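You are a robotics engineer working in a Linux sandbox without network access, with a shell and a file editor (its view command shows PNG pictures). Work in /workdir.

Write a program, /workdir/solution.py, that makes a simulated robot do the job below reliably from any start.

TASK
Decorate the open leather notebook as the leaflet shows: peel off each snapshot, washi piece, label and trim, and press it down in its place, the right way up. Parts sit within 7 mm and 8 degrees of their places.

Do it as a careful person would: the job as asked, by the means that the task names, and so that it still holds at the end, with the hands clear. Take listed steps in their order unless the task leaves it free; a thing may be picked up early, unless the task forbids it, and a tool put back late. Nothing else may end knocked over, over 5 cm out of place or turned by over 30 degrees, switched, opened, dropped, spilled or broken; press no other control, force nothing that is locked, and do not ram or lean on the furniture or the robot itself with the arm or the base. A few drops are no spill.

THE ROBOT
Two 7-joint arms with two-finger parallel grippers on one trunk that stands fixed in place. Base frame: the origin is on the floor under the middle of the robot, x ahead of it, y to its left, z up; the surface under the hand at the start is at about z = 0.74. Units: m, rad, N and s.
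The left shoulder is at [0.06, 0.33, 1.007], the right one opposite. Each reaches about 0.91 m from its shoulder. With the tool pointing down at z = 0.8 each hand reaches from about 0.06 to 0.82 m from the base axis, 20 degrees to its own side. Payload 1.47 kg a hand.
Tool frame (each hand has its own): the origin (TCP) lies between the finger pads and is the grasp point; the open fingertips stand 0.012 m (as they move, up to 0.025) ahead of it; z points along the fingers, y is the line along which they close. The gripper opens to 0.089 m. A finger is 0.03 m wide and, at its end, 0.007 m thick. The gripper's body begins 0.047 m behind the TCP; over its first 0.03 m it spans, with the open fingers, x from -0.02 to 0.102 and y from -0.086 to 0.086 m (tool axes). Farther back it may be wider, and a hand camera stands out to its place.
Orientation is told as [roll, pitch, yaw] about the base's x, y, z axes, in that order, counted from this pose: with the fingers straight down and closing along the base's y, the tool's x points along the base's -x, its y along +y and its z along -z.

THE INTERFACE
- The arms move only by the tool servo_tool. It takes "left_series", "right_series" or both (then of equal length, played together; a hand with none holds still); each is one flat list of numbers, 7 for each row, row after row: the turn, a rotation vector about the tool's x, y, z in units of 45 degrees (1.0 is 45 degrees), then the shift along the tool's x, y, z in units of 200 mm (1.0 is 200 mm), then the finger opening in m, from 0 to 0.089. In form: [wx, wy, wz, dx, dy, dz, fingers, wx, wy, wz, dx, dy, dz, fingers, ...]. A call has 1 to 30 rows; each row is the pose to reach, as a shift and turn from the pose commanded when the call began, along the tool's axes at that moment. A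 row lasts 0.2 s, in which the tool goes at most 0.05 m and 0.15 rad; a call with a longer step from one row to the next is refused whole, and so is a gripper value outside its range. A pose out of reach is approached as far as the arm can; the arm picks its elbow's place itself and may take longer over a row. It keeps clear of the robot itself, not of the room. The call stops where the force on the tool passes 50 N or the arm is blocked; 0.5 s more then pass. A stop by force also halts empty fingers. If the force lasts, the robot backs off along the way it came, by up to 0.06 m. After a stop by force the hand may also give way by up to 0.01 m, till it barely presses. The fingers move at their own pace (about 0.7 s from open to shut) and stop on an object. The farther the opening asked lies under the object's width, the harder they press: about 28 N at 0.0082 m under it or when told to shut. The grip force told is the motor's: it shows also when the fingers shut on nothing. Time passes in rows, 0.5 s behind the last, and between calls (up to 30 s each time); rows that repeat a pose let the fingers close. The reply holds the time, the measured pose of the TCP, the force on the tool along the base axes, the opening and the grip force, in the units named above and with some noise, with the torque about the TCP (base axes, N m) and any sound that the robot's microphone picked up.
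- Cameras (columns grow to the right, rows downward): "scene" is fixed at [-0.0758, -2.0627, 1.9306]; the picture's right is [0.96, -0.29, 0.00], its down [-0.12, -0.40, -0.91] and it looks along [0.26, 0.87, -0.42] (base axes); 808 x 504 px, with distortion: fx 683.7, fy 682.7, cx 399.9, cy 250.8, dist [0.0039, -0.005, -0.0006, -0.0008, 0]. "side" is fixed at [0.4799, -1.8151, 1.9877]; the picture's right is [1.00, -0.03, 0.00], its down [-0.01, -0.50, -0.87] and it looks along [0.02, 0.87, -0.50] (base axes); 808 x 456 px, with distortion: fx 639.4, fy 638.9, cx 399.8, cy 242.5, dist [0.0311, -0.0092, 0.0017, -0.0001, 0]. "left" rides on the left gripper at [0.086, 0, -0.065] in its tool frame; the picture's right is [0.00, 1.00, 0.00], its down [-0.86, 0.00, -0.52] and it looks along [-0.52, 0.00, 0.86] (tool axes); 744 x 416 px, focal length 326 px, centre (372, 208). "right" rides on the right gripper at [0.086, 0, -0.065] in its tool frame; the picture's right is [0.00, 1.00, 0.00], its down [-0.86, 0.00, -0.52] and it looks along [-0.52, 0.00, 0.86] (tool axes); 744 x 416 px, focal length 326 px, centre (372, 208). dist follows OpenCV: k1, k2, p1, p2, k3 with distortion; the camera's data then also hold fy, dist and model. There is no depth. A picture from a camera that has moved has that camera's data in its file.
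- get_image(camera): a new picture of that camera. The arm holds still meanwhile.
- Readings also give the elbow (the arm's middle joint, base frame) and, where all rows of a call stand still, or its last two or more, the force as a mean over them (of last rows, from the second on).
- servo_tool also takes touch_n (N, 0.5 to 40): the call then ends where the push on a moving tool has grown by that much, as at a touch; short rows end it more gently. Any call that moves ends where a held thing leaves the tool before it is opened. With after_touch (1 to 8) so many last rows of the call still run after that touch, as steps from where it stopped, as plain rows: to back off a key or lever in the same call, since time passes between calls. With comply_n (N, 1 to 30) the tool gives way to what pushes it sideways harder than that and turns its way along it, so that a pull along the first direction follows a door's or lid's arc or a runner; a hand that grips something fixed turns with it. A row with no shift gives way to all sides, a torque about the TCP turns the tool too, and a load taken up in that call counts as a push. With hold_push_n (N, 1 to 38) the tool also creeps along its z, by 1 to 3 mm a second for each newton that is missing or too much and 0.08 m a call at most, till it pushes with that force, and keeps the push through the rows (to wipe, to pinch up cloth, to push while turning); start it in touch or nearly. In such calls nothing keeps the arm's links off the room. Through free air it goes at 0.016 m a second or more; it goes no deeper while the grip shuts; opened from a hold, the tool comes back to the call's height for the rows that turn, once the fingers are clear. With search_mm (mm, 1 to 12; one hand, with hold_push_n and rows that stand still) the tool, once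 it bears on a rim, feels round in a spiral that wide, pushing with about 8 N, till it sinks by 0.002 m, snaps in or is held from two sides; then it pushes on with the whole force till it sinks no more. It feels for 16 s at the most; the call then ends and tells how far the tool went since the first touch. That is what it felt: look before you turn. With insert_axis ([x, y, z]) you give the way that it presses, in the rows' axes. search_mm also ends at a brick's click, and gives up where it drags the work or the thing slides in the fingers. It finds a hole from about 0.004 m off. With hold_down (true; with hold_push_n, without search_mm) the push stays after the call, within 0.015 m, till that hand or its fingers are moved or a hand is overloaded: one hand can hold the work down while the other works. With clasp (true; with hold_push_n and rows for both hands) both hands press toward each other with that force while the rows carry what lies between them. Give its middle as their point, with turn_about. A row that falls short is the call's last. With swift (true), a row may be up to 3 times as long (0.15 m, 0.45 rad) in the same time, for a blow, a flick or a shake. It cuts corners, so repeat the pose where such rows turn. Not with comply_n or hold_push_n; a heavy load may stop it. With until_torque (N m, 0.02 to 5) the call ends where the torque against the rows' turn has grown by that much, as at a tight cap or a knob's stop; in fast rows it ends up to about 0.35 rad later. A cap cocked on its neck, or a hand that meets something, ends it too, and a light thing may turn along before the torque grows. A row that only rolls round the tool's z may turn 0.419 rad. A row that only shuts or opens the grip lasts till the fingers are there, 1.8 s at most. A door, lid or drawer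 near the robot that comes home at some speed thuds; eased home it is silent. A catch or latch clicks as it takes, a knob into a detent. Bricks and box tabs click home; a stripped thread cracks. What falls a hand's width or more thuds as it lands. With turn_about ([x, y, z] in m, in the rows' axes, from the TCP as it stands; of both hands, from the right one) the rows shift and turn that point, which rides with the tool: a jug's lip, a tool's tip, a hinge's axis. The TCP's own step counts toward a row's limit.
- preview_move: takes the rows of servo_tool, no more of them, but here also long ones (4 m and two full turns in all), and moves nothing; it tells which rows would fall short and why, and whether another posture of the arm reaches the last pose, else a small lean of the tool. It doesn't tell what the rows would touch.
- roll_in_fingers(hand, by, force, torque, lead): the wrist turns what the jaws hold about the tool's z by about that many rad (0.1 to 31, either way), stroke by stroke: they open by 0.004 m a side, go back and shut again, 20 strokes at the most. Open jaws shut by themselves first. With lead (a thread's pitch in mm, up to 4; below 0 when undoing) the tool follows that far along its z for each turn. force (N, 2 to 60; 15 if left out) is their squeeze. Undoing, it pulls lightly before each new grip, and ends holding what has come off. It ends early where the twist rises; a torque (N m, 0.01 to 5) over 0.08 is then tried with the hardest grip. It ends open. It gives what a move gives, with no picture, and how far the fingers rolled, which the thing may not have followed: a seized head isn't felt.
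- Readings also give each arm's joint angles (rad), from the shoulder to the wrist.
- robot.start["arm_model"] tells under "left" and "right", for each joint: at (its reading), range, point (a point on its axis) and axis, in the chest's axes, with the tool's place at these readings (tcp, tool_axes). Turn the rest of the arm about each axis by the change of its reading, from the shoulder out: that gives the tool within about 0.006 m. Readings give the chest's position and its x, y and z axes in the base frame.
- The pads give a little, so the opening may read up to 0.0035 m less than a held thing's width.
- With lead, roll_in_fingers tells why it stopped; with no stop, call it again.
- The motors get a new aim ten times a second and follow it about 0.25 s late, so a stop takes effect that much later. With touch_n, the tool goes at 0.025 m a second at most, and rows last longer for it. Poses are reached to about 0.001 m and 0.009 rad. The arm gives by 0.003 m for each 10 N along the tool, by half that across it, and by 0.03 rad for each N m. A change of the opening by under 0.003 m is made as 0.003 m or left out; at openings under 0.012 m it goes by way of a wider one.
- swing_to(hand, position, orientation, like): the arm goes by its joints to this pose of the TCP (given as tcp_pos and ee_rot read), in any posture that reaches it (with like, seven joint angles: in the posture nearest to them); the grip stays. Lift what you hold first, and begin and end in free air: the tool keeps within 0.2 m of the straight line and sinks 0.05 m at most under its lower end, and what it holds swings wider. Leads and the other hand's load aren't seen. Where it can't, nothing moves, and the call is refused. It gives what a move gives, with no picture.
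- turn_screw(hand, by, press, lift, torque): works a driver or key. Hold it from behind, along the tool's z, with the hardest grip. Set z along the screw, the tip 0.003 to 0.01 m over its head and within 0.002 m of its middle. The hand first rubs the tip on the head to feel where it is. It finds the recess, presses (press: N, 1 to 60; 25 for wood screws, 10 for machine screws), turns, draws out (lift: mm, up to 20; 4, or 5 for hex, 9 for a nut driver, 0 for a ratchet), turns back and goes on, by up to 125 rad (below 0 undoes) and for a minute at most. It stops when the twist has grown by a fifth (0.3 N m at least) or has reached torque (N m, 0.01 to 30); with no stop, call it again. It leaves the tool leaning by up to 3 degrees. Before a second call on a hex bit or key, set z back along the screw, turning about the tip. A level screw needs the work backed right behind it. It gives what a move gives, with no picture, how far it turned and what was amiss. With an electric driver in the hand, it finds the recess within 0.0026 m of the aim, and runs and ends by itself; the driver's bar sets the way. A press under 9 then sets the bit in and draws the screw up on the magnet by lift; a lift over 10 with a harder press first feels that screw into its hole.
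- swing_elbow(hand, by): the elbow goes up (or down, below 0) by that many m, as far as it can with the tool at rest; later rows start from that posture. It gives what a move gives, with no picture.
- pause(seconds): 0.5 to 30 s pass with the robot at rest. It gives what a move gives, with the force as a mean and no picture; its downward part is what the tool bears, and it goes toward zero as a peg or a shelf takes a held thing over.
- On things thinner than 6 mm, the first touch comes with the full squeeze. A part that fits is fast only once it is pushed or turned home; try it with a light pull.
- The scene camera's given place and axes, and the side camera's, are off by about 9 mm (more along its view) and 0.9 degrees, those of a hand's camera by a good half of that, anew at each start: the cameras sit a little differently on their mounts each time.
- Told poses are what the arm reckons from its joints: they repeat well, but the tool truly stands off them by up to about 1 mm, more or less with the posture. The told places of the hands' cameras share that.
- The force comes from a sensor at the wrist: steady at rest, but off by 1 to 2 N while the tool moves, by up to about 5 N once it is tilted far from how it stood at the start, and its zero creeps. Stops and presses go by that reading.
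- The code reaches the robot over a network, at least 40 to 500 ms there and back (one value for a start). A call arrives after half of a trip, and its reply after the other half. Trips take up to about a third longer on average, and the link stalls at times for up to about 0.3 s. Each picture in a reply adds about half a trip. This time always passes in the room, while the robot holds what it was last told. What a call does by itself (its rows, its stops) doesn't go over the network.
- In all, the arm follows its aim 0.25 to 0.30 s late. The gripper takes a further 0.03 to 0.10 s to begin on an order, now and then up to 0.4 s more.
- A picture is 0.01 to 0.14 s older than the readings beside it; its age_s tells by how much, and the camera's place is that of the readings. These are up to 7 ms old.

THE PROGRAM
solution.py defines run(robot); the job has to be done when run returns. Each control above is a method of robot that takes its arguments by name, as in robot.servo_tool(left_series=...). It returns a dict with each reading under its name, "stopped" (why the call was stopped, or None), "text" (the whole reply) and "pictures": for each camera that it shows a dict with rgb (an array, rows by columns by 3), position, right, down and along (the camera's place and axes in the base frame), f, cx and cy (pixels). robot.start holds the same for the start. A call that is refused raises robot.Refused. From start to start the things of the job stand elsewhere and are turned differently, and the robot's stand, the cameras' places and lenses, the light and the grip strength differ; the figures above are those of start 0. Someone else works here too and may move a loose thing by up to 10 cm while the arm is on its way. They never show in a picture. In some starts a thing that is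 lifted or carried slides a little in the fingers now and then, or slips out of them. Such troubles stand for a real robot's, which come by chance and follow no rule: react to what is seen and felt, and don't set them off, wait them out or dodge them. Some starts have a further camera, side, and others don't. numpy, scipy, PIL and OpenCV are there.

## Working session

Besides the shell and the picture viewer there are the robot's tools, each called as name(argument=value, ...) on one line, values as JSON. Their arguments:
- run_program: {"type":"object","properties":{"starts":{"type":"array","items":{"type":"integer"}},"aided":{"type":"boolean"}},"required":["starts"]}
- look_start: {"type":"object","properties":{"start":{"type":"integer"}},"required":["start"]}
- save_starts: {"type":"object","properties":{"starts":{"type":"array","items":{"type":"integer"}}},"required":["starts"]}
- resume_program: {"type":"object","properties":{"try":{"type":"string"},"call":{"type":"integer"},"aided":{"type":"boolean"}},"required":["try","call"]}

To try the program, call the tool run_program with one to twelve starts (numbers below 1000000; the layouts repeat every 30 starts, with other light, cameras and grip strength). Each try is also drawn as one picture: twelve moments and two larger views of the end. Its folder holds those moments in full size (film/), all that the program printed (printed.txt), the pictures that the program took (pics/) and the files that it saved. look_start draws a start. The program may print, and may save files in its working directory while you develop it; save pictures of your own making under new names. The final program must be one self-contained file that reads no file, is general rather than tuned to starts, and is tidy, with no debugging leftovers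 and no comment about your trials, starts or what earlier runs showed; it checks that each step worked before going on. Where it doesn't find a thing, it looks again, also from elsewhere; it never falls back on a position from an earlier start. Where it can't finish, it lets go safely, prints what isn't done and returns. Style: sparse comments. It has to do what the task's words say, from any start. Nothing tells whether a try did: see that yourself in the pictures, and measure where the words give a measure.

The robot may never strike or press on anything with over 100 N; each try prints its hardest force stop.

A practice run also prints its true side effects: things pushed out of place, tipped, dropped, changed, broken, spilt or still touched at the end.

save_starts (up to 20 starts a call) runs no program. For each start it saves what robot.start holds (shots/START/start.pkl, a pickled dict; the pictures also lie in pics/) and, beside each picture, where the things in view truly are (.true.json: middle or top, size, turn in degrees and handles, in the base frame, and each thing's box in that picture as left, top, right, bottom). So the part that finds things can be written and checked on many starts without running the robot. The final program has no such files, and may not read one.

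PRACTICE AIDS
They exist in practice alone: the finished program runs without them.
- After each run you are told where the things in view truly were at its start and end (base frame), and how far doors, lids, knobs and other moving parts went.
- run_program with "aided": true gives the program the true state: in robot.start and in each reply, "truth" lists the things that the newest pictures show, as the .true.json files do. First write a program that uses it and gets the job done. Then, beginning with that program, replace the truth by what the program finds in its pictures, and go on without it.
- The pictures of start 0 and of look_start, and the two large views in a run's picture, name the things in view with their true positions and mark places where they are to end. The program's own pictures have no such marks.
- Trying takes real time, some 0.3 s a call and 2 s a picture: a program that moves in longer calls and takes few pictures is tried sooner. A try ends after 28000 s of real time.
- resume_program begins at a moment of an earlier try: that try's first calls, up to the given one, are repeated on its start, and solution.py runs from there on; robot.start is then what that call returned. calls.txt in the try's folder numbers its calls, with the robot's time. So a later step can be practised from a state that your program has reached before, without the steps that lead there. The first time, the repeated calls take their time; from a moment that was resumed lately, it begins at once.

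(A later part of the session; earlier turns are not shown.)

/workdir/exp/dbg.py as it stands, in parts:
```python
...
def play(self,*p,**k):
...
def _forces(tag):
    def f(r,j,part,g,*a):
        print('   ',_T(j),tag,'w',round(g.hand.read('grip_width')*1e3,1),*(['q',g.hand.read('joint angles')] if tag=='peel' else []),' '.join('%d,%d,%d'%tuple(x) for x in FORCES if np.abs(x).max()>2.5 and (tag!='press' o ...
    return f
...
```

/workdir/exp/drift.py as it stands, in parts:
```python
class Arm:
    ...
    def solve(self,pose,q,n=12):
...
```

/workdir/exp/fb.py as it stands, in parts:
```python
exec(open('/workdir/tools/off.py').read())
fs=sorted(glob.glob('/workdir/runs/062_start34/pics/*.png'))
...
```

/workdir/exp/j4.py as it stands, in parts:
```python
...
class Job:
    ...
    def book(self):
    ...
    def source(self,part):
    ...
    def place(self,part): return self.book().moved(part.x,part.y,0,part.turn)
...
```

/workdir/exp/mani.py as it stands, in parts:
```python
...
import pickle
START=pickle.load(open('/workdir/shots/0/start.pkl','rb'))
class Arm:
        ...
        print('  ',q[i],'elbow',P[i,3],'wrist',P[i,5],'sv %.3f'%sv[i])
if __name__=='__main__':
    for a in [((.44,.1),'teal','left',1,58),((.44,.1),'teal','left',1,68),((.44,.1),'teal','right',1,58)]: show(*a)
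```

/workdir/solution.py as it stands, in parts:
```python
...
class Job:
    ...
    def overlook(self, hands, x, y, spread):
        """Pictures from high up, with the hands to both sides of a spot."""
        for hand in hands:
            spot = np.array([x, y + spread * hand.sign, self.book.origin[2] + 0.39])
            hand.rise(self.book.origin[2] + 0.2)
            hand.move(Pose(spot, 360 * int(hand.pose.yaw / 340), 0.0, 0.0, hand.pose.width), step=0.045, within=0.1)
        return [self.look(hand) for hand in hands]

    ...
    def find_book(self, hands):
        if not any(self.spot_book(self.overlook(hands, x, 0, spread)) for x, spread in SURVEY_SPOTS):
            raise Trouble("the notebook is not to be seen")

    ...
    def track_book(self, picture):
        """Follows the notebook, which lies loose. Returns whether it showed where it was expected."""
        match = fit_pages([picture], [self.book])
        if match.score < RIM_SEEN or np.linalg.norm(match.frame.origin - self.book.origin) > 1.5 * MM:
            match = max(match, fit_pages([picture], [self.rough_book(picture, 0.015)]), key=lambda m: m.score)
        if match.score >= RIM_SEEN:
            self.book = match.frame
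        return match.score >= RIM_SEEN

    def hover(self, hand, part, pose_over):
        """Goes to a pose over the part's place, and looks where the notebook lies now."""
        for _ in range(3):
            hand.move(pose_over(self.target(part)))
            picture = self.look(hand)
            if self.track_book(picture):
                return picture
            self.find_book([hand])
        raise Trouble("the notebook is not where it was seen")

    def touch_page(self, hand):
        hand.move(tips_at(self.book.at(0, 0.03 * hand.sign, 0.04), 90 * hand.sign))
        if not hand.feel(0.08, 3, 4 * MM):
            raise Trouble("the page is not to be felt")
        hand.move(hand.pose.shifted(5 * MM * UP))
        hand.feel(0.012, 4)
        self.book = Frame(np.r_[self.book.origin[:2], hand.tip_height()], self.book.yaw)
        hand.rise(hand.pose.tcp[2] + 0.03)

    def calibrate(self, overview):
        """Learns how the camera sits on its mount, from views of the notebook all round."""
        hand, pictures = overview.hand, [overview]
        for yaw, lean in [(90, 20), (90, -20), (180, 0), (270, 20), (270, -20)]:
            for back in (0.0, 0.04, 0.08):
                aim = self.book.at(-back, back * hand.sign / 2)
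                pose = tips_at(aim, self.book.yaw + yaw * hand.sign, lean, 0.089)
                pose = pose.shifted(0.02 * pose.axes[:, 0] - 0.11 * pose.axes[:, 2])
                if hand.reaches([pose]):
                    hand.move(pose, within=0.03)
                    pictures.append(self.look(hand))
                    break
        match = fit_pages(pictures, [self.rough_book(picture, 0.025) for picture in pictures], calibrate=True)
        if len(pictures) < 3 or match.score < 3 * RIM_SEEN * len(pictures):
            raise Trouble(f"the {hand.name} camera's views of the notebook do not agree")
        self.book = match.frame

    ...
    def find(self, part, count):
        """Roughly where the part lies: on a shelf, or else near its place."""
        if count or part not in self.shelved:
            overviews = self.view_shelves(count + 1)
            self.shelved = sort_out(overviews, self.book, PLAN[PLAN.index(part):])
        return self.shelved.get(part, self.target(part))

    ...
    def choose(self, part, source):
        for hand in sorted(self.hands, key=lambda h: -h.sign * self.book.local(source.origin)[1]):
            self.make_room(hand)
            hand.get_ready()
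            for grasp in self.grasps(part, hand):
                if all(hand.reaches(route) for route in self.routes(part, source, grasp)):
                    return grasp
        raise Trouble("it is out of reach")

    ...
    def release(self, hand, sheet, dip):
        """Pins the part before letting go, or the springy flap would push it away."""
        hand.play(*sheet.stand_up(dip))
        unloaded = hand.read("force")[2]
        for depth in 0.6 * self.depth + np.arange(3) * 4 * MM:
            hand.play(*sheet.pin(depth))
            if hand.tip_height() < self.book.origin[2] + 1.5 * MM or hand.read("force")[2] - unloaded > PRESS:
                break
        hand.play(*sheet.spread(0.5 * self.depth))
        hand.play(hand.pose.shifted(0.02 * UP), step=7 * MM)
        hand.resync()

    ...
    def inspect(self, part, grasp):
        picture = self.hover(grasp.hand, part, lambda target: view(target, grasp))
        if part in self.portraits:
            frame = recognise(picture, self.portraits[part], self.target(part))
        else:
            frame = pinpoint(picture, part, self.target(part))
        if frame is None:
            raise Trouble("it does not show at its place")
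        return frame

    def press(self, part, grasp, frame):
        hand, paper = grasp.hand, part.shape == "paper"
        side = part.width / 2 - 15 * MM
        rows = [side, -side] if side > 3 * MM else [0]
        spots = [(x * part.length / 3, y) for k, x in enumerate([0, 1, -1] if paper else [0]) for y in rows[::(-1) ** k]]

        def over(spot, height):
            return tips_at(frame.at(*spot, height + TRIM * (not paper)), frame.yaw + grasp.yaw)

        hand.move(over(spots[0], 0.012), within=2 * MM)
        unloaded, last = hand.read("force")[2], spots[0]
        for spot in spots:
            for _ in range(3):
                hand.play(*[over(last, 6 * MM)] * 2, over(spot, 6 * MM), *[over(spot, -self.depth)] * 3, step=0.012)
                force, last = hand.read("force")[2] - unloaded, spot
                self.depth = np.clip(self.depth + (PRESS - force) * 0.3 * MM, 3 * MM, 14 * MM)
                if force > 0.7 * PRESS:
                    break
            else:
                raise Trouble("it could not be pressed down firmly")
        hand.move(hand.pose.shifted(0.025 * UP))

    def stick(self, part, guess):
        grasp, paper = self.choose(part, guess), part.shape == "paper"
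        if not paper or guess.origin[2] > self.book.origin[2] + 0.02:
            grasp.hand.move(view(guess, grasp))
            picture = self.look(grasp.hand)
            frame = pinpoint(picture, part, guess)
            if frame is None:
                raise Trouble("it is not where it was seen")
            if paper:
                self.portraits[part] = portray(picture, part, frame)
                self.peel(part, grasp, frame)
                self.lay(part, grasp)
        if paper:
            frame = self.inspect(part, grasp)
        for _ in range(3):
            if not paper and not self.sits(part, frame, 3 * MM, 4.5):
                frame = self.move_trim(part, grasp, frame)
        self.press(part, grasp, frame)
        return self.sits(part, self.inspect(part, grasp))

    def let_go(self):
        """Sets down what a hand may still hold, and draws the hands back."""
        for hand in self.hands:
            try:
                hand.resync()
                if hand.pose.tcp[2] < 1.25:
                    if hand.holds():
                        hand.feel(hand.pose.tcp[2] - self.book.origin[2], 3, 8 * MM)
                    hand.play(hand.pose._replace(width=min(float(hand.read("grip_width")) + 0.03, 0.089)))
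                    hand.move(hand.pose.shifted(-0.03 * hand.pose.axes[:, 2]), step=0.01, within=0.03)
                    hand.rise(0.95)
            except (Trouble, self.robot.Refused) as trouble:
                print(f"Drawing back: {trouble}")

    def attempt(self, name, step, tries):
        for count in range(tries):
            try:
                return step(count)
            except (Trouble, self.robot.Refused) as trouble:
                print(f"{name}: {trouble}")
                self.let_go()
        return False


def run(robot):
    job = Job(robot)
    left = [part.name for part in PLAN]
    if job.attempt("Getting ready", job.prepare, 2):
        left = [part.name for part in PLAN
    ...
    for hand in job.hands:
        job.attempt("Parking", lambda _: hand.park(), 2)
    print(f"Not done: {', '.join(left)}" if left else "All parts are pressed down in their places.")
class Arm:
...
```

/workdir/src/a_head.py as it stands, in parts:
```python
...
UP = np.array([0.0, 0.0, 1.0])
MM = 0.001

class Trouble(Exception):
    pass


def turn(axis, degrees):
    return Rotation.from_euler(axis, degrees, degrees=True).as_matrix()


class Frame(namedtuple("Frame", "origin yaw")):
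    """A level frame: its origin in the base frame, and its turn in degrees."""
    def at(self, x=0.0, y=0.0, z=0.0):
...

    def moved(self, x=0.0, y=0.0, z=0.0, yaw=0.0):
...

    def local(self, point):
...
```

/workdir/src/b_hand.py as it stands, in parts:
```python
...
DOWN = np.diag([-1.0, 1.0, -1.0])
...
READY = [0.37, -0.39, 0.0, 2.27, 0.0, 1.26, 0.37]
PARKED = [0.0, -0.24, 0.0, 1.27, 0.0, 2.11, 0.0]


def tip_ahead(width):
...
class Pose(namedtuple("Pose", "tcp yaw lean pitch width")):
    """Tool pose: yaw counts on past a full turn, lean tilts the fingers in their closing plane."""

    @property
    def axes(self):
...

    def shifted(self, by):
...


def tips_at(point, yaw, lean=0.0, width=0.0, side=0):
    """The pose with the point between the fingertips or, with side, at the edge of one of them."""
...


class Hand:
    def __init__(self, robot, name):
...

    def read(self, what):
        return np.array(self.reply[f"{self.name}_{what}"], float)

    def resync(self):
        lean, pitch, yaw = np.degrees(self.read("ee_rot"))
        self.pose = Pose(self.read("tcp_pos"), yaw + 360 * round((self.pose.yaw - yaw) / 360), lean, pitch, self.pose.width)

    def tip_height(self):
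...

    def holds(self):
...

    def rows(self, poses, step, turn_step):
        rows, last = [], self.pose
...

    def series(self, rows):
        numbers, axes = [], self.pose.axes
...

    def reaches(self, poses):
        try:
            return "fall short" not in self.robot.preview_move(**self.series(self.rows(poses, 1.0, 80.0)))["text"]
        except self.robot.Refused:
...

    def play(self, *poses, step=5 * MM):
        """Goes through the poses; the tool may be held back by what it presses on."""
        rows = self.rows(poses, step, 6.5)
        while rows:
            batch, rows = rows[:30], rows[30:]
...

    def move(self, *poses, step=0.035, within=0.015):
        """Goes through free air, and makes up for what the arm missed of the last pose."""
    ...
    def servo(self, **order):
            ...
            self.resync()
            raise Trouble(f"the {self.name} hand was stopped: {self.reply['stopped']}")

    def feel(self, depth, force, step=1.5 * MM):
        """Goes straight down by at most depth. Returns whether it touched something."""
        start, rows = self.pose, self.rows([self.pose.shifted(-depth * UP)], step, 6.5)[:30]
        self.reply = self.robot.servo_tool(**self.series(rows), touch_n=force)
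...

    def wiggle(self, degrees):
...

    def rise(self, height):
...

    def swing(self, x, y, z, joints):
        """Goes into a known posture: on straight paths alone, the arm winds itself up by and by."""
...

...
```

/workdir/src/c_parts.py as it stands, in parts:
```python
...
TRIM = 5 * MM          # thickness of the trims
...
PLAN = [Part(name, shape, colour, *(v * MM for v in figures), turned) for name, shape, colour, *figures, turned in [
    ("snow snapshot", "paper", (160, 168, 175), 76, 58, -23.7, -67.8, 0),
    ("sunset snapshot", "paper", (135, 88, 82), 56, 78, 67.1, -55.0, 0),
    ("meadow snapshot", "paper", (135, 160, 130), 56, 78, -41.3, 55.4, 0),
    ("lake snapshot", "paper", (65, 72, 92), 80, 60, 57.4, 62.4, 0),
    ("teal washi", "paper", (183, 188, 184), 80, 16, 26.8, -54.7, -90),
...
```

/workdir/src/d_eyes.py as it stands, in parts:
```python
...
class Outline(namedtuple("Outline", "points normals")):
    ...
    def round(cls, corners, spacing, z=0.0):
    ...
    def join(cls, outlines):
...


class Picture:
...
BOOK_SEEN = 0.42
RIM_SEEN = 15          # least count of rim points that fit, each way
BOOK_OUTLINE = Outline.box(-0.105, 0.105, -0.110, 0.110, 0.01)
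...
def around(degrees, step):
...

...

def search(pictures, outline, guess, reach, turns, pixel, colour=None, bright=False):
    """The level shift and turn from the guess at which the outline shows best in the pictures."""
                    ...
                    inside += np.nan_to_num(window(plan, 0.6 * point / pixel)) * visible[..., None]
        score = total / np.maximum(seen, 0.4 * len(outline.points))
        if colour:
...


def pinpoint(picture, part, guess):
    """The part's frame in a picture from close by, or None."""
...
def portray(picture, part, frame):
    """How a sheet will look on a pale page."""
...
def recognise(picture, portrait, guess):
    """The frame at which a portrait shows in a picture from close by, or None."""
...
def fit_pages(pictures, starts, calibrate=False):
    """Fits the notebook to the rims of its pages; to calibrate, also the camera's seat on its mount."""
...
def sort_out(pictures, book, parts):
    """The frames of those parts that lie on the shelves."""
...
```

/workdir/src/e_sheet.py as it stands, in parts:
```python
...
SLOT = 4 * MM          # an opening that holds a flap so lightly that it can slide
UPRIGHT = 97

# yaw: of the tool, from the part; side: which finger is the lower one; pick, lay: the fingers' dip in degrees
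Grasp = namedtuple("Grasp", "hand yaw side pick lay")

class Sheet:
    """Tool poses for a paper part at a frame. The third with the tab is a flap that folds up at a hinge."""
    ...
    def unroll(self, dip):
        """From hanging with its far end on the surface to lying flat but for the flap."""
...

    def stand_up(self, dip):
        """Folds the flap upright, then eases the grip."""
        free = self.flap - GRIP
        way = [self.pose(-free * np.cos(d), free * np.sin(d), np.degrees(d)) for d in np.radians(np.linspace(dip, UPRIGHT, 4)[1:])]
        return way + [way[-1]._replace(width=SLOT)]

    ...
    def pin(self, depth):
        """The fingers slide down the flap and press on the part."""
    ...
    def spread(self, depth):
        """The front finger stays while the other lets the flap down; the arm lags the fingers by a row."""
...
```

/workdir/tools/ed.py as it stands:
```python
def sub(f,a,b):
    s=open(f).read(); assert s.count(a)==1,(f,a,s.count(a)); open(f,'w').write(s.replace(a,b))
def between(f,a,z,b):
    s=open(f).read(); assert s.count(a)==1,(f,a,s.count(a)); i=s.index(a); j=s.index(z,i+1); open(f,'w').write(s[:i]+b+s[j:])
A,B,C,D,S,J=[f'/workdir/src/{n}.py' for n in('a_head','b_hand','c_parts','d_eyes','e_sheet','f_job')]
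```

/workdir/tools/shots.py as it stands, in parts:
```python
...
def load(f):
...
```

View /tmp/m.png

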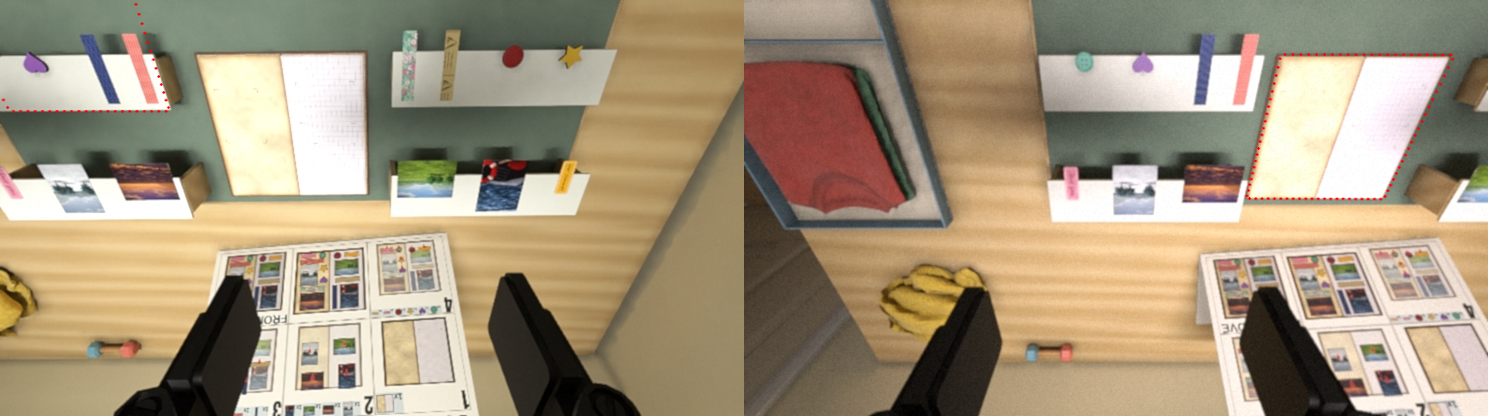

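```bash
cd /workdir && mkdir -p old && cp -r src old/src_062 && python3 - <<'E'
exec(open('tools/ed.py').read())
sub(B,'''    """Tool pose: yaw counts on past a full turn, lean tilts the fingers in their closing plane."""''','''    """Tool pose: lean tilts the fingers in their closing plane."""''')
between(B,'class Hand:','    def read(','''def pave(last, poses, step, turn_step):
    """The way through the poses, in small steps."""
    rows = []
    for pose in poses:
        pose = pose._replace(yaw=last.yaw + (pose.yaw - last.yaw + 180) % 360 - 180)
        swing = np.linalg.norm(np.subtract(pose[1:4], last[1:4]))
        count = int(max(1, np.ceil(np.linalg.norm(pose.tcp - last.tcp) / step), np.ceil(swing / turn_step)))
        for k in range(1, count + 1):
            rows.append(Pose(*(a + (b - a) * k / count for a, b in zip(last[:4], pose[:4])), pose.width))
        last = pose
    return rows


class Arm:
    """Kinematics for many postures at once. An arm's ease is 1 with room all round, and below 0 when cramped."""

    def __init__(self, start, name):
        model, chest = start["arm_model"][name], np.array(start["chest axes"])
        self.at, self.limits = np.array(model["at"]), np.array(model["range"]).T
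        self.points = start["chest position"] + np.array([*model["point"], model["tcp"]]) @ chest
        self.axes, self.tool = np.array(model["axis"]) @ chest, (np.array(model["tool_axes"]) @ chest).T
        self.shoulders = self.points[0] * [[1, 1, 1], [1, -1, 1]]
        self.elbow_room = self.shoulders[:, 1].max() + 0.015

    def chain(self, joints):
        tool, points, axes = np.eye(3)[None], [np.tile(self.points[0], (len(joints), 1))], []
        for k, axis in enumerate(self.axes):
            tool = tool @ Rotation.from_rotvec(np.outer(joints[:, k] - self.at[k], axis)).as_matrix()
            axes.append(tool @ axis)
            points.append(points[-1] + tool @ (self.points[k + 1] - self.points[k]))
        return np.stack(points, 1), np.stack(axes, 1), tool @ self.tool

    def approach(self, joints, pose, steps):
        """Moves the joints as little as it can, as the robot does. Returns them with their ease."""
        aim = pose.axes
        for _ in range(steps):
            points, axes, tool = self.chain(joints)
            miss = np.c_[pose.tcp - points[:, 7], 0.3 * Rotation.from_matrix(aim @ tool.transpose(0, 2, 1)).as_rotvec()]
            rates = np.concatenate([np.cross(axes, points[:, 7:] - points[:, :7]), 0.3 * axes], 2)
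            gram = rates.transpose(0, 2, 1) @ rates
            change = (rates @ np.linalg.solve(gram + 1e-4 * np.eye(6), miss[..., None]))[..., 0]
            joints = np.clip(joints + change / np.abs(2 * change).max(1, initial=1)[:, None], *self.limits)
        heel, elbow = points[:, 7] - 0.27 * tool[:, :, 2], points[:, 2:4]
        return joints, np.min([
            np.minimum(1, 2 - np.linalg.norm(miss, axis=1) / (2 * MM)),
            (np.minimum(joints - self.limits[0], self.limits[1] - joints).min(1) - 0.17) / 0.4,
            (np.sqrt(np.abs(np.linalg.eigvalsh(gram)[:, 0])) - 0.025) / 0.05,
            (np.linalg.norm(heel[:, None] - self.shoulders, axis=2).min(1) - 0.11) / 0.04,
            (self.elbow_room - elbow[..., 1].max(1)) / 0.03,
            (elbow[..., 2].min(1) - self.points[0, 2] - 0.03) / 0.05], 0)

    def ease(self, joints, poses):
        least = np.ones(len(joints))
        for pose in pave(poses[0], poses, 0.04, 12):
            joints, ease = self.approach(joints, pose, 3)
            least = np.minimum(least, ease)
        return least

    def best_posture(self, route):
        """The joint angles at the first pose from which the route is easiest, and that ease."""
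        seeds = READY + np.random.default_rng(0).uniform(-1, 1, (120, 7)) * [1.3, 0.8, 1.2, 0.7, 1.5, 0.7, 3.0]
        joints, ease = self.approach(seeds, route[0], 20)
        strain = 0.03 * np.linalg.norm((joints - READY) * [1, 1, 3, 1, 3, 1, 1], axis=1)
        few = np.argsort(strain - ease)[:50]
        ease = self.ease(joints[few], route)
        best = np.argmax(ease - strain[few])
        return joints[few[best]], ease[best]


class Hand:
    def __init__(self, robot, name):
        self.robot, self.name, self.arm = robot, name, Arm(robot.start, name)
        self.sign = 1 if name == "left" else -1
        self.mount = np.zeros(6)
        self.reply = robot.start
        self.pose = Pose(None, 0.0, 0.0, 0.0, min(self.read("grip_width"), 0.089))
        self.resync()

''')
sub(B,'''Pose(self.read("tcp_pos"), yaw + 360 * round((self.pose.yaw - yaw) / 360), lean, pitch, self.pose.width)''','''Pose(self.read("tcp_pos"), yaw, lean, pitch, self.pose.width)''')
between(B,'    def rows(','    def series(','')
sub(B,'self.series(self.rows(poses, 1.0, 80.0))','self.series(pave(self.pose, poses, 1.0, 80.0))')
sub(B,'rows = self.rows(poses, step, 6.5)\n','rows = pave(self.pose, poses, step, 6.5)\n')
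sub(B,'self.rows([self.pose.shifted(-depth * UP)], step, 6.5)','pave(self.pose, [self.pose.shifted(-depth * UP)], step, 6.5)')
s=open(B).read(); s=s[:s.index('    def swing(')]+'''    def swing(self, joints):
        """Goes into a posture by the joints or, where the robot finds no such way, straight to its pose."""
        points, _, tool = self.arm.chain(np.array([joints]))
        angles = Rotation.from_matrix(tool[0] @ DOWN).as_euler("xyz")
        try:
            self.reply = self.robot.swing_to(hand=self.name, position=points[0, 7].tolist(), orientation=angles.tolist(),
                                             like=[float(angle) for angle in joints])
        except self.robot.Refused:
            self.move(Pose(points[0, 7], *np.degrees(angles[[2, 0, 1]]), self.pose.width))
        self.resync()

    def begin(self, route, within=0.015):
        """Goes to the first pose of a route, in a posture that lasts for all of it."""
        if np.linalg.norm(route[0].tcp - self.pose.tcp) > 0.15:
            self.rise(CLEAR)
        ease = self.arm.ease(self.read("joint angles")[None], [self.pose, *route])[0]
        if ease < 0.6:
            joints, better = self.arm.best_posture(route)
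            if better > ease + 0.15:
                self.rise(CLEAR)
                self.swing(READY)
                self.swing(joints)
        self.move(route[0], within=within)

    def park(self):
        if np.abs(self.read("joint angles") - PARKED).max() > 0.3:
            self.rise(CLEAR)
            self.swing(PARKED)
'''
open(B,'w').write(s)
sub(B,'PARKED = [0.0, -0.24, 0.0, 1.27, 0.0, 2.11, 0.0]\n','PARKED = [0.0, -0.24, 0.0, 1.27, 0.0, 2.11, 0.0]\nCLEAR = 0.93           # a height at which the hand passes over all of the kit\n')
sub(D,'def search(pictures, outline, guess, reach, turns, pixel, colour=None, bright=False):','def search(pictures, outline, guess, reach, turns, pixel, colour=None, bright=False, in_sight=0.4):')
sub(D,'0.4 * len(outline.points))','in_sight * len(outline.points))')
sub(S,'''# yaw: of the tool, from the part; side: which finger is the lower one; pick, lay: the fingers' dip in degrees
Grasp = namedtuple("Grasp", "hand yaw side pick lay")''','''# yaw: of the tool, from the part; side: which finger is the lower one; dip: of the fingers as they take it
Grasp = namedtuple("Grasp", "hand yaw side dip")''')
sub(S,'UPRIGHT = 97\n','PICK_DIPS = (50, 56, 62, 68)\nLAY_DIP = 68\nUPRIGHT = 97\n')
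sub(S,'def stand_up(self, dip):','def stand_up(self):')
sub(S,'np.linspace(dip, UPRIGHT, 4)','np.linspace(LAY_DIP, UPRIGHT, 4)')
E
cat > src/f_job.py <<'E'


# ---------------------------------------------------------------- the job

WORKSPACE = Frame(np.array([0.50, 0.0, 0.755]), 0.0)
SURVEY_SPOTS = [(0.40, 0.20), (0.33, 0.28), (0.48, 0.20)]
ELBOW_ROOM = 0.38      # to the left of the notebook's middle; blinds and a wall stand beyond
PRESS = 19.0


def over(frame, grasp, height, width=0.0, dip=90):
    return tips_at(frame.at(z=height), frame.yaw + grasp.yaw, (90 - dip) * grasp.side, width)


def view(frame, grasp):
    return over(frame, grasp, 0.09, 0.06, 80)


def press_spots(part, frame):
    if part.shape != "paper":
        return [frame.moved(z=TRIM)]
    side = part.width / 2 - 15 * MM
    rows = [side, -side] if side > 3 * MM else [0]
    return [frame.moved(x * part.length / 3, y) for k, x in enumerate([0, 1, -1]) for y in rows[::(-1) ** k]]


def taking_route(part, grasp, frame):
    if part.shape != "paper":
        return [view(frame, grasp), over(frame, grasp, 0), over(frame, grasp, 0.1)]
    sheet = Sheet(part, frame, grasp)
    scoop, hanging = sheet.scoop(grasp.dip), sheet.unroll(grasp.dip)[0]
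    return [view(frame, grasp), scoop[0].shifted(0.03 * UP), scoop[2], hanging, hanging.shifted(0.06 * UP)]


def laying_route(part, grasp, frame, width=0.0):
    if part.shape != "paper":
        return [over(frame, grasp, height, width) for height in (0.1, 0)]
    sheet = Sheet(part, frame, grasp)
    hanging, *_, flat = sheet.unroll(LAY_DIP)
    return [hanging.shifted(0.085 * UP), hanging, flat, sheet.pin(0)[0]]


def pressing_route(part, grasp, frame):
    return [view(frame, grasp), *(over(spot, grasp, 0) for spot in press_spots(part, frame))]


class Job:
    def __init__(self, robot):
        self.robot = robot
        self.hands = [Hand(robot, "left"), Hand(robot, "right")]
        self.book = WORKSPACE
        self.shelved, self.portraits, self.tried = {}, {}, []
        self.depth = 8 * MM

    def target(self, part):
        return self.book.moved(part.x, part.y, yaw=part.turn)

    def sits(self, part, frame, shift=7 * MM, degrees=8):
        target = self.target(part)
        return np.linalg.norm(target.local(frame.origin)) <= shift and abs(frame.yaw - target.yaw) <= degrees

    def make_room(self, hand):
        for other in self.hands:
            if other is not hand:
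                other.park()

    # ------------------------------------------------------------ looking

    def look(self, hand):
        data = self.robot.get_image(camera=hand.name)["pictures"][hand.name]
        return Picture(hand, data, float(hand.read("grip_width")))

    def overlook(self, hands, x, y, spread):
        """Pictures from high up, with the hands to both sides of a spot."""
        for hand in hands:
            spot = np.array([x, y + spread * hand.sign, self.book.origin[2] + 0.39])
            hand.begin([Pose(spot, 0.0, 0.0, 0.0, hand.pose.width)], within=0.1)
        return [self.look(hand) for hand in hands]

    def spot_book(self, pictures):
        guess = Frame(np.r_[WORKSPACE.origin[:2], self.book.origin[2]], 0.0)
        match = max((search([picture], BOOK_OUTLINE, guess, (0.22, 0.32), around(36, 3), 3 * MM, bright=True, in_sight=0.9)
                     for picture in pictures), key=lambda m: m.score)
        if match.score > BOOK_SEEN:
            self.book = match.frame
        return match.score > BOOK_SEEN

    def find_book(self, hands):
        if not any(self.spot_book(self.overlook(hands, x, 0, spread)) for x, spread in SURVEY_SPOTS):
            raise Trouble("the notebook is not to be seen")

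    def view_shelves(self, count):
        self.find_book(self.hands)
        return self.overlook(self.hands, *self.book.at(-0.10 - 0.03 * count)[:2], 0.25 + 0.03 * count)

    def rough_book(self, picture, reach):
        return search([picture], BOOK_OUTLINE, self.book, reach, around(4, 1), 1.5 * MM, bright=True).frame

    def track_book(self, picture):
        """Follows the notebook, which lies loose. Returns whether it showed where it was expected."""
        match = fit_pages([picture], [self.book])
        if match.score < RIM_SEEN or np.linalg.norm(match.frame.origin - self.book.origin) > 1.5 * MM:
            match = max(match, fit_pages([picture], [self.rough_book(picture, 0.015)]), key=lambda m: m.score)
        if match.score >= RIM_SEEN:
            self.book = match.frame
        return match.score >= RIM_SEEN

    def hover(self, part, grasp, route, *details):
        """Begins a route over the part's place, and looks where the notebook lies now."""
        for _ in range(3):
            grasp.hand.begin(route(part, grasp, self.target(part), *details))
            picture = self.look(grasp.hand)
            if self.track_book(picture):
                return picture
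            self.find_book([grasp.hand])
        raise Trouble("the notebook is not where it was seen")

    def touch_page(self, hand):
        hand.begin([tips_at(self.book.at(0, 0.03 * hand.sign, z), 90 * hand.sign) for z in (0.12, 0)])
        hand.move(hand.pose.shifted(-0.08 * UP))
        if not hand.feel(0.08, 3, 4 * MM):
            raise Trouble("the page is not to be felt")
        hand.move(hand.pose.shifted(5 * MM * UP))
        hand.feel(0.012, 4)
        self.book = Frame(np.r_[self.book.origin[:2], hand.tip_height()], self.book.yaw)
        hand.rise(hand.pose.tcp[2] + 0.08)

    def calibrate(self, overview):
        """Learns how the camera sits on its mount, from views of the notebook all round."""
        hand, pictures = overview.hand, [overview]
        poses = [tips_at(self.book.origin, self.book.yaw + yaw * hand.sign, lean, 0.089)
                 for yaw, lean in [(90, 20), (90, -20), (180, 0), (270, 20), (270, -20)]]
        poses = [pose.shifted(0.02 * pose.axes[:, 0] - 0.11 * pose.axes[:, 2]) for pose in poses]
        for pose in poses:
            if hand.arm.best_posture([pose])[1] > 0:
                hand.begin([pose], within=0.03)
                pictures.append(self.look(hand))
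        match = fit_pages(pictures, [self.rough_book(picture, 0.025) for picture in pictures], calibrate=True)
        if len(pictures) < 3 or match.score < 3 * RIM_SEEN * len(pictures):
            raise Trouble(f"the {hand.name} camera's views of the notebook do not agree")
        self.book = match.frame

    def prepare(self, count):
        overviews = self.view_shelves(count)
        for overview in overviews:
            arm = overview.hand.arm
            arm.elbow_room = max(arm.elbow_room, self.book.origin[1] + ELBOW_ROOM)
            self.make_room(overview.hand)
            if overview is overviews[0]:
                self.touch_page(overview.hand)
                self.spot_book(overviews)
            self.calibrate(overview)
        self.shelved = sort_out(overviews, self.book, PLAN)
        return True

    def find(self, part, count):
        """Roughly where the part lies: on a shelf, or else near its place."""
        if count or part not in self.shelved:
            overviews = self.view_shelves(count)
            self.shelved = sort_out(overviews, self.book, PLAN[PLAN.index(part):])
        return self.shelved.get(part, self.target(part))

    # ------------------------------------------------------------ choosing a grasp

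    def grasps(self, part, routes):
        """The ways to take a part that leave the arm some ease, the best first."""
        ways = [(0, 0, 90), (180, 0, 90)]
        if part.shape == "paper":
            ways = [(180 + 90 * side, side, dip) for side in (1, -1) for dip in PICK_DIPS]
        merits = {}
        for grasp in (Grasp(hand, *way) for hand in self.hands for way in ways):
            ease = min(grasp.hand.arm.best_posture(route)[1] for route in routes(grasp))
            if ease > 0:
                merits[grasp] = min(ease, 0.7) - grasp.dip / 15 - self.tried.count((part, grasp))
        return sorted(merits, key=merits.get, reverse=True)

    def choose(self, part, source):
        """Returns a grasp, with its hand where it can look at the part."""
        def routes(grasp):
            target = self.target(part)
            return [taking_route(part, grasp, source), laying_route(part, grasp, target), pressing_route(part, grasp, target)]

        for grasp in self.grasps(part, routes):
            route = routes(grasp)[0]
            self.make_room(grasp.hand)
            grasp.hand.begin(route)
            if grasp.hand.reaches(route):
                self.tried.append((part, grasp))
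                return grasp
        raise Trouble("it is out of reach")

    # ------------------------------------------------------------ paper parts

    def peel(self, part, grasp, source):
        hand, sheet = grasp.hand, Sheet(part, source, grasp)
        start, *scoop = sheet.scoop(grasp.dip)
        hand.move(start.shifted(0.03 * UP))
        hand.move(start, step=0.015, within=1.5 * MM)
        unloaded = hand.read("force")
        hand.play(*scoop)
        hand.play(hand.pose.shifted(source.at(1.5 * MM, 0, 5 * MM) - source.origin), step=3 * MM)
        for degrees in (3, 4, 5, 7):
            if np.linalg.norm(hand.read("force") - unloaded) > 1.8:
                hand.wiggle(degrees)
        flat, *lifting = sheet.unroll(grasp.dip)[::-1]
        hand.play(*(pose.shifted(hand.pose.tcp - flat.tcp) for pose in lifting), step=6 * MM)
        hand.rise(self.book.origin[2] + 0.14 + part.length)

    def lay(self, part, grasp):
        hand = grasp.hand
        hand.check_hold()
        self.hover(part, grasp, laying_route)
        hand.check_hold()
        aim, flat = self.target(part), self.portraits[part].copy()
        flat[:len(flat) // 3 + 7] = 0
        for last in (False, False, True):
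            sheet = Sheet(part, aim, grasp)
            way = sheet.unroll(LAY_DIP)
            hand.move(way[0].shifted(0.01 * UP), step=0.02, within=2 * MM)
            hand.play(*way, step=6 * MM)
            picture = self.look(hand)
            self.track_book(picture)
            frame = recognise(picture, flat, self.target(part))
            if last or frame is None or self.sits(part, frame, 2.5 * MM, 3):
                break
            hand.play(*way[-2::-1], way[0].shifted(0.01 * UP), step=6 * MM)
            aim = self.target(part).moved(*frame.local(aim.origin), yaw=aim.yaw - frame.yaw)
        self.release(hand, sheet)

    def release(self, hand, sheet):
        """Pins the part before letting go, or the springy flap would push it away."""
        hand.let_slip(*sheet.stand_up())
        unloaded = hand.read("force")[2]
        for depth in 0.6 * self.depth + np.arange(3) * 4 * MM:
            hand.let_slip(*sheet.pin(depth))
            if hand.tip_height() < self.book.origin[2] + 1.5 * MM or hand.read("force")[2] - unloaded > PRESS:
                break
        hand.let_slip(*sheet.spread(0.5 * self.depth))
        hand.play(hand.pose.shifted(0.02 * UP), step=7 * MM)
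        hand.resync()

    # ------------------------------------------------------------ trims

    def move_trim(self, part, grasp, source):
        hand = grasp.hand
        hand.move(over(source, grasp, 0.012, part.width + 0.014), within=1.5 * MM)
        hand.play(over(source, grasp, 1.2 * MM, part.width + 0.014), step=4 * MM)
        hand.play(*(hand.pose._replace(width=part.width - squeeze) for squeeze in (2 * MM, 8 * MM)))
        hand.play(hand.pose.shifted(5 * MM * UP))
        hand.rise(self.book.origin[2] + 0.14)
        hand.check_hold()
        shut = hand.pose.width
        self.hover(part, grasp, laying_route, shut)
        target = self.target(part)
        hand.move(over(target, grasp, 0.012, shut), within=1.5 * MM)
        hand.check_hold()
        hand.let_slip(over(target, grasp, 1.2 * MM, shut))
        hand.play(hand.pose._replace(width=part.width + 8 * MM))
        hand.move(hand.pose.shifted(0.012 * UP), step=5 * MM)
        return self.inspect(part, grasp)

    # ------------------------------------------------------------ every part

    def inspect(self, part, grasp):
        picture = self.hover(part, grasp, pressing_route)
        if part in self.portraits:
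            frame = recognise(picture, self.portraits[part], self.target(part))
        else:
            frame = pinpoint(picture, part, self.target(part))
        if frame is None:
            raise Trouble("it does not show at its place")
        return frame

    def press(self, part, grasp, frame):
        hand, spots = grasp.hand, press_spots(part, frame)
        hand.move(over(spots[0], grasp, 0.012), within=2 * MM)
        unloaded, last = hand.read("force")[2], spots[0]
        for spot in spots:
            for _ in range(3):
                hand.play(*[over(last, grasp, 6 * MM)] * 2, over(spot, grasp, 6 * MM), *[over(spot, grasp, -self.depth)] * 3,
                          step=0.012)
                force, last = hand.read("force")[2] - unloaded, spot
                self.depth = np.clip(self.depth + (PRESS - force) * 0.3 * MM, 3 * MM, 14 * MM)
                if force > 0.7 * PRESS:
                    break
            else:
                raise Trouble("it could not be pressed down firmly")
        hand.move(hand.pose.shifted(0.025 * UP))

    def stick(self, part, guess):
        grasp, paper = self.choose(part, guess), part.shape == "paper"
        if not paper or guess.origin[2] > self.book.origin[2] + 0.02:
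            picture = self.look(grasp.hand)
            frame = pinpoint(picture, part, guess)
            if frame is None:
                raise Trouble("it is not where it was seen")
            if paper:
                self.portraits[part] = portray(picture, part, frame)
                self.peel(part, grasp, frame)
                self.lay(part, grasp)
        if paper:
            frame = self.inspect(part, grasp)
        for _ in range(3):
            if not paper and not self.sits(part, frame, 3 * MM, 4.5):
                frame = self.move_trim(part, grasp, frame)
        self.press(part, grasp, frame)
        return self.sits(part, self.inspect(part, grasp))

    def let_go(self):
        """Sets down what a hand may still hold, and draws the hands back."""
        for hand in self.hands:
            try:
                hand.resync()
                if hand.pose.tcp[2] < 1.25:
                    if hand.holds():
                        hand.feel(hand.pose.tcp[2] - self.book.origin[2], 3, 8 * MM)
                    hand.play(hand.pose._replace(width=min(float(hand.read("grip_width")) + 0.03, 0.089)))
                    hand.move(hand.pose.shifted(-0.03 * hand.pose.axes[:, 2]), step=0.01, within=0.03)
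                    hand.rise(CLEAR)
            except (Trouble, self.robot.Refused) as trouble:
                print(f"Drawing back: {trouble}")

    def attempt(self, name, step, tries):
        for count in range(tries):
            try:
                return step(count)
            except (Trouble, self.robot.Refused) as trouble:
                print(f"{name}: {trouble}")
                self.let_go()
        return False


def run(robot):
    job = Job(robot)
    left = [part.name for part in PLAN]
    if job.attempt("Getting ready", job.prepare, 2):
        left = [part.name for part in PLAN
                if not job.attempt(part.name, lambda count: job.stick(part, job.find(part, count)), 3)]
    for hand in job.hands:
        job.attempt("Parking", lambda _: hand.park(), 2)
    print(f"Not done: {', '.join(left)}" if left else "All parts are pressed down in their places.")
E
python3 - <<'E'
exec(open('/workdir/tools/ed.py').read())
sub(A,'''class Trouble(Exception):
    pass
''','''class Trouble(Exception):
    pass


class Slipped(Trouble):
    pass
''')
sub(B,'''            raise Trouble(f"the {self.name} hand was stopped: {self.reply['stopped']}")
''','''            kind = Slipped if "left the tool" in self.reply["stopped"] else Trouble
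            raise kind(f"the {self.name} hand was stopped: {self.reply['stopped']}")

    def let_slip(self, *poses):
        """Plays on if the part leaves the fingers early."""
        try:
            self.play(*poses)
        except Slipped:
            self.play(*poses[-2:])
''')
sub(B,'''    def series(''','''    def check_hold(self):
        if not self.holds():
            raise Slipped("it is not between the fingers")

    def series(''')
E
cat > exp/plan.py <<'E'
exec(open('/workdir/tools/off.py').read())
import pickle,time
START=pickle.load(open('/workdir/shots/0/start.pkl','rb'))
XY=dict(lake=(58,297),meadow=(46,192),sunset=(46,-192),snow=(56,-297),yellow=(45,382),pink=(45,-382),beige=(-92,215),teal=(-92,165),red=(-92,-165),blue=(-92,-215),wax=(-103,290),gold=(-102,360),purple=(-103,-290),mint=(-103,-360))
NS=[(.44,-.05),(.44,0),(.44,.05),(.44,.1),(.49,-.05),(.49,0),(.49,.05),(.49,.1),(.49,.15),(.54,-.05),(.54,.05),(.54,.1),(.59,0),(.59,.05),(.59,.1),(.59,.15)]
def src(N,k): v=XY[k]; return Frame(np.array([*N,.753]),0.).moved(v[0]*MM,v[1]*MM,.066 if v[0]>0 else .034)
def mk(N):
    job=Job(types.SimpleNamespace(start=START)); job.book=Frame(np.array([*N,.753]),0.)
    for h in job.hands: h.arm.elbow_room=max(h.arm.elbow_room,N[1]+ELBOW_ROOM)
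    return job
if __name__=='__main__':
  for N in [NS[int(i)] for i in sys.argv[1:]] or NS:
    job=mk(N); out=[]; t=time.time()
    for p in PLAN:
        s=src(N,p.name.split()[0]); T=job.target(p)
        routes=lambda g:[taking_route(p,g,s),laying_route(p,g,T),pressing_route(p,g,T)]
        gs=job.grasps(p,routes)
        out.append(p.name[:2]+':'+('NONE' if not gs else f'{gs[0].hand.name[0].upper()}{gs[0].yaw}/{gs[0].dip}'.replace('/90','')+'(%.1f)'%min(gs[0].hand.arm.best_posture(r)[1] for r in routes(gs[0])))))
    print(N,*out,round(time.time()-t),flush=True)
E
export OMP_NUM_THREADS=1; (python3 exp/plan.py 0 1 3 > /tmp/p1 &  python3 exp/plan.py 8 12 15 > /tmp/p2; wait); cat /tmp/p1 /tmp/p2
```

```text
  File "/workdir/exp/plan.py", line 18
    out.append(p.name[:2]+':'+('NONE' if not gs else f'{gs[0].hand.name[0].upper()}{gs[0].yaw}/{gs[0].dip}'.replace('/90','')+'(%.1f)'%min(gs[0].hand.arm.best_posture(r)[1] for r in routes(gs[0])))))
                                                                                                                                                                                                      ^
SyntaxError: unmatched ')'
  File "/workdir/exp/plan.py", line 18
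    out.append(p.name[:2]+':'+('NONE' if not gs else f'{gs[0].hand.name[0].upper()}{gs[0].yaw}/{gs[0].dip}'.replace('/90','')+'(%.1f)'%min(gs[0].hand.arm.best_posture(r)[1] for r in routes(gs[0])))))
                                                                                                                                                                                                      ^
SyntaxError: unmatched ')'
```

```bash
cd /workdir && sed -i 's/for r in routes(gs\[0\])))))$/for r in routes(gs[0]))))/' exp/plan.py; export OMP_NUM_THREADS=1; (python3 exp/plan.py 0 1 3 > /tmp/p1 &  python3 exp/plan.py 8 12 15 > /tmp/p2; wait); cat /tmp/p1 /tmp/p2
```

```text
(0.44, -0.05) sn:R270/68(0.1) su:L90/50(0.4) me:L90/50(0.8) la:L270/50(0.3) te:R270/50(1.0) be:R270/50(1.0) bl:L90/56(0.3) re:L90/50(0.6) pi:R270/50(0.0) ye:L270/50(0.3) wa:R0(1.0) go:L0(0.5) pu:R180(0.5) mi:R180(0.6) 18
(0.44, 0) sn:R90/68(0.1) su:L270/50(1.0) me:R270/50(1.0) la:L90/50(0.3) te:R270/50(1.0) be:R270/50(0.6) bl:L90/50(0.6) re:L270/50(0.9) pi:R270/68(0.1) ye:L270/50(0.4) wa:R180(0.6) go:L0(0.5) pu:L0(0.6) mi:R0(0.5) 17
(0.44, 0.1) sn:L270/50(0.9) su:L270/50(0.9) me:L90/68(0.1) la:L90/68(0.2) te:R270/56(0.3) be:NONE bl:L270/50(0.7) re:L270/50(0.8) pi:R270/68(0.1) ye:L90/50(0.3) wa:L0(0.5) go:L180(0.6) pu:L0(1.0) mi:L0(1.0) 18
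(0.49, 0.15) sn:L270/50(0.9) su:L270/50(1.0) me:L270/68(0.2) la:L90/50(0.3) te:L90/68(0.1) be:L270/68(0.1) bl:L270/50(0.8) re:L270/50(1.0) pi:R90/50(0.1) ye:L90/50(0.7) wa:L0(0.7) go:L0(1.0) pu:L0(1.0) mi:L0(1.0) 17
(0.59, 0) sn:R270/62(0.4) su:R90/50(0.4) me:L270/50(0.4) la:L270/62(0.5) te:R270/50(0.8) be:L270/50(0.1) bl:L270/50(0.7) re:L270/50(1.0) pi:R270/62(0.5) ye:L270/50(1.0) wa:L180(1.0) go:L0(1.0) pu:R0(1.0) mi:R0(1.0) 18
(0.59, 0.15) sn:R90/50(0.7) su:L270/50(1.0) me:L90/62(0.4) la:L90/50(0.2) te:NONE be:NONE bl:L270/50(1.0) re:L270/50(1.0) pi:R90/50(0.2) ye:L270/50(0.7) wa:L180(1.0) go:L0(0.9) pu:L0(0.9) mi:R0(1.0) 18
```

```bash
cd /workdir && python3 - <<'E'
exec(open('/workdir/tools/ed.py').read())
sub(B,'(np.sqrt(np.abs(np.linalg.eigvalsh(gram)[:, 0])) - 0.025) / 0.05,','np.sqrt(np.abs(np.linalg.eigvalsh(gram)[:, 0])) / 0.07,')
sub(B,'''            joints, ease = self.approach(joints, pose, 3)
            least = np.minimum(least, ease)
''','''            before, (joints, ease) = joints, self.approach(joints, pose, 3)
            least = np.min([least, ease, 2 - np.abs(joints - before).max(1) / 0.3], 0)
''')
E
export OMP_NUM_THREADS=1; (python3 exp/plan.py 0 1 2 3 4 5 6 7 > /tmp/p1 &  python3 exp/plan.py 8 9 10 11 12 13 14 15 > /tmp/p2; wait); cat /tmp/p1 /tmp/p2
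```

```text
(0.44, -0.05) sn:R90/56(0.1) su:L90/50(0.6) me:L90/50(0.8) la:R270/50(0.4) te:R270/50(1.0) be:R270/50(1.0) bl:L90/56(0.3) re:L90/50(0.6) pi:R270/50(0.2) ye:L270/50(0.3) wa:R0(1.0) go:L0(0.5) pu:R180(0.5) mi:R180(0.6) 18
(0.44, 0) sn:R90/56(0.2) su:L270/50(1.0) me:R270/50(1.0) la:L90/50(0.3) te:R270/50(1.0) be:R270/50(0.6) bl:L90/50(0.6) re:L270/50(0.8) pi:R90/56(0.2) ye:L270/50(0.4) wa:R0(0.8) go:L0(0.5) pu:L0(0.8) mi:R0(0.5) 18
(0.44, 0.05) sn:L90/50(0.4) su:L270/50(1.0) me:R270/50(0.6) la:L270/56(0.1) te:R270/50(0.6) be:R270/56(0.3) bl:L270/50(0.9) re:L270/50(0.8) pi:R270/56(0.1) ye:L90/50(0.2) wa:L0(0.5) go:L0(0.5) pu:L0(1.0) mi:R0(0.5) 19
(0.44, 0.1) sn:L270/50(1.0) su:L270/50(1.0) me:L270/56(0.2) la:L270/50(0.0) te:R270/56(0.3) be:NONE bl:L270/50(0.6) re:L270/50(0.8) pi:R90/56(0.2) ye:L90/50(0.4) wa:L0(0.5) go:L180(0.6) pu:L0(1.0) mi:L0(1.0) 19
(0.49, -0.05) sn:R90/50(0.2) su:R90/50(0.2) me:L270/50(0.7) la:L270/50(0.8) te:R270/50(1.0) be:R270/50(1.0) bl:L270/50(0.6) re:L270/50(0.9) pi:R90/50(0.4) ye:L270/50(0.7) wa:L180(1.0) go:L0(0.9) pu:R0(0.9) mi:R0(0.8) 18
(0.49, 0) sn:R90/50(0.2) su:L270/50(0.8) me:R270/50(0.8) la:L90/50(0.2) te:R270/50(1.0) be:R270/50(1.0) bl:L270/50(0.9) re:L270/50(1.0) pi:R270/50(0.3) ye:L90/50(0.2) wa:L0(0.9) go:L0(0.9) pu:R0(0.9) mi:R0(0.9) 17
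(0.49, 0.05) sn:R270/50(0.1) su:L270/50(1.0) me:L270/50(0.2) la:L90/50(0.2) te:R270/50(1.0) be:R270/50(0.6) bl:L270/50(1.0) re:L270/50(0.9) pi:R90/50(0.3) ye:L90/50(0.2) wa:L0(0.9) go:L0(0.8) pu:L0(1.0) mi:R0(0.9) 17
(0.49, 0.1) sn:L90/50(0.6) su:L270/50(1.0) me:L270/50(0.3) la:L270/50(0.1) te:R90/50(0.6) be:L90/68(0.1) bl:L270/50(0.9) re:L270/50(1.0) pi:R90/50(0.3) ye:L90/50(0.4) wa:L0(0.8) go:L0(0.8) pu:L0(1.0) mi:L0(0.8) 17
(0.49, 0.15) sn:L270/50(1.0) su:L270/50(1.0) me:L90/50(0.3) la:L90/50(0.4) te:R90/50(0.2) be:L270/68(0.1) bl:L270/50(0.7) re:L270/50(1.0) pi:R90/50(0.3) ye:L90/50(0.8) wa:L0(0.8) go:L0(1.0) pu:L0(1.0) mi:L0(1.0) 18
(0.54, -0.05) sn:R90/56(0.1) su:R270/62(0.5) me:L270/50(0.8) la:L270/50(0.8) te:R270/50(1.0) be:R270/50(1.0) bl:L270/50(0.7) re:L270/50(1.0) pi:R270/62(0.6) ye:L270/50(1.0) wa:L0(0.8) go:L0(0.8) pu:R0(1.0) mi:R0(1.0) 21
(0.54, 0.05) sn:R270/62(0.5) su:L270/50(0.8) me:L90/62(0.5) la:L90/56(0.1) te:R270/50(1.0) be:L90/50(0.1) bl:L270/50(1.0) re:L270/50(1.0) pi:R270/50(0.1) ye:L270/62(0.6) wa:L0(1.0) go:L0(1.0) pu:L0(0.7) mi:R0(1.0) 19
(0.54, 0.1) sn:R270/62(0.6) su:L270/50(1.0) me:L270/62(0.4) la:L270/62(0.5) te:R270/50(0.5) be:L270/68(0.3) bl:L270/50(1.0) re:L270/50(1.0) pi:R270/62(0.4) ye:L270/62(0.7) wa:L0(1.0) go:L180(1.0) pu:L0(1.0) mi:R0(1.0) 18
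(0.59, 0) sn:R270/50(0.3) su:R90/50(0.7) me:L270/50(0.7) la:L90/50(0.3) te:R270/50(0.9) be:L270/50(0.1) bl:L270/50(0.9) re:L270/50(1.0) pi:R270/50(0.3) ye:L270/50(0.9) wa:L180(1.0) go:L0(1.0) pu:R0(1.0) mi:R0(1.0) 18
(0.59, 0.05) sn:R90/50(0.4) su:R90/50(0.6) me:L270/50(0.4) la:L270/50(0.3) te:R270/50(0.4) be:L270/56(0.1) bl:L270/50(1.0) re:L270/50(1.0) pi:R270/50(0.2) ye:L270/56(0.5) wa:L0(1.0) go:L180(1.0) pu:R0(1.0) mi:R0(1.0) 17
(0.59, 0.1) sn:R90/50(0.6) su:L90/50(0.7) me:L90/50(0.3) la:L270/50(0.4) te:L270/56(0.1) be:L270/56(0.0) bl:L270/50(1.0) re:L270/50(1.0) pi:R270/50(0.3) ye:L270/50(0.7) wa:L0(0.8) go:L0(0.8) pu:L0(0.8) mi:R0(1.0) 16
(0.59, 0.15) sn:R90/50(0.8) su:L270/50(0.9) me:L90/50(0.2) la:L90/50(0.5) te:L90/56(0.0) be:L270/56(0.1) bl:L270/50(1.0) re:L270/50(1.0) pi:R90/50(0.5) ye:L270/50(0.9) wa:L180(1.0) go:L0(0.9) pu:L0(0.9) mi:R0(1.0) 17
```

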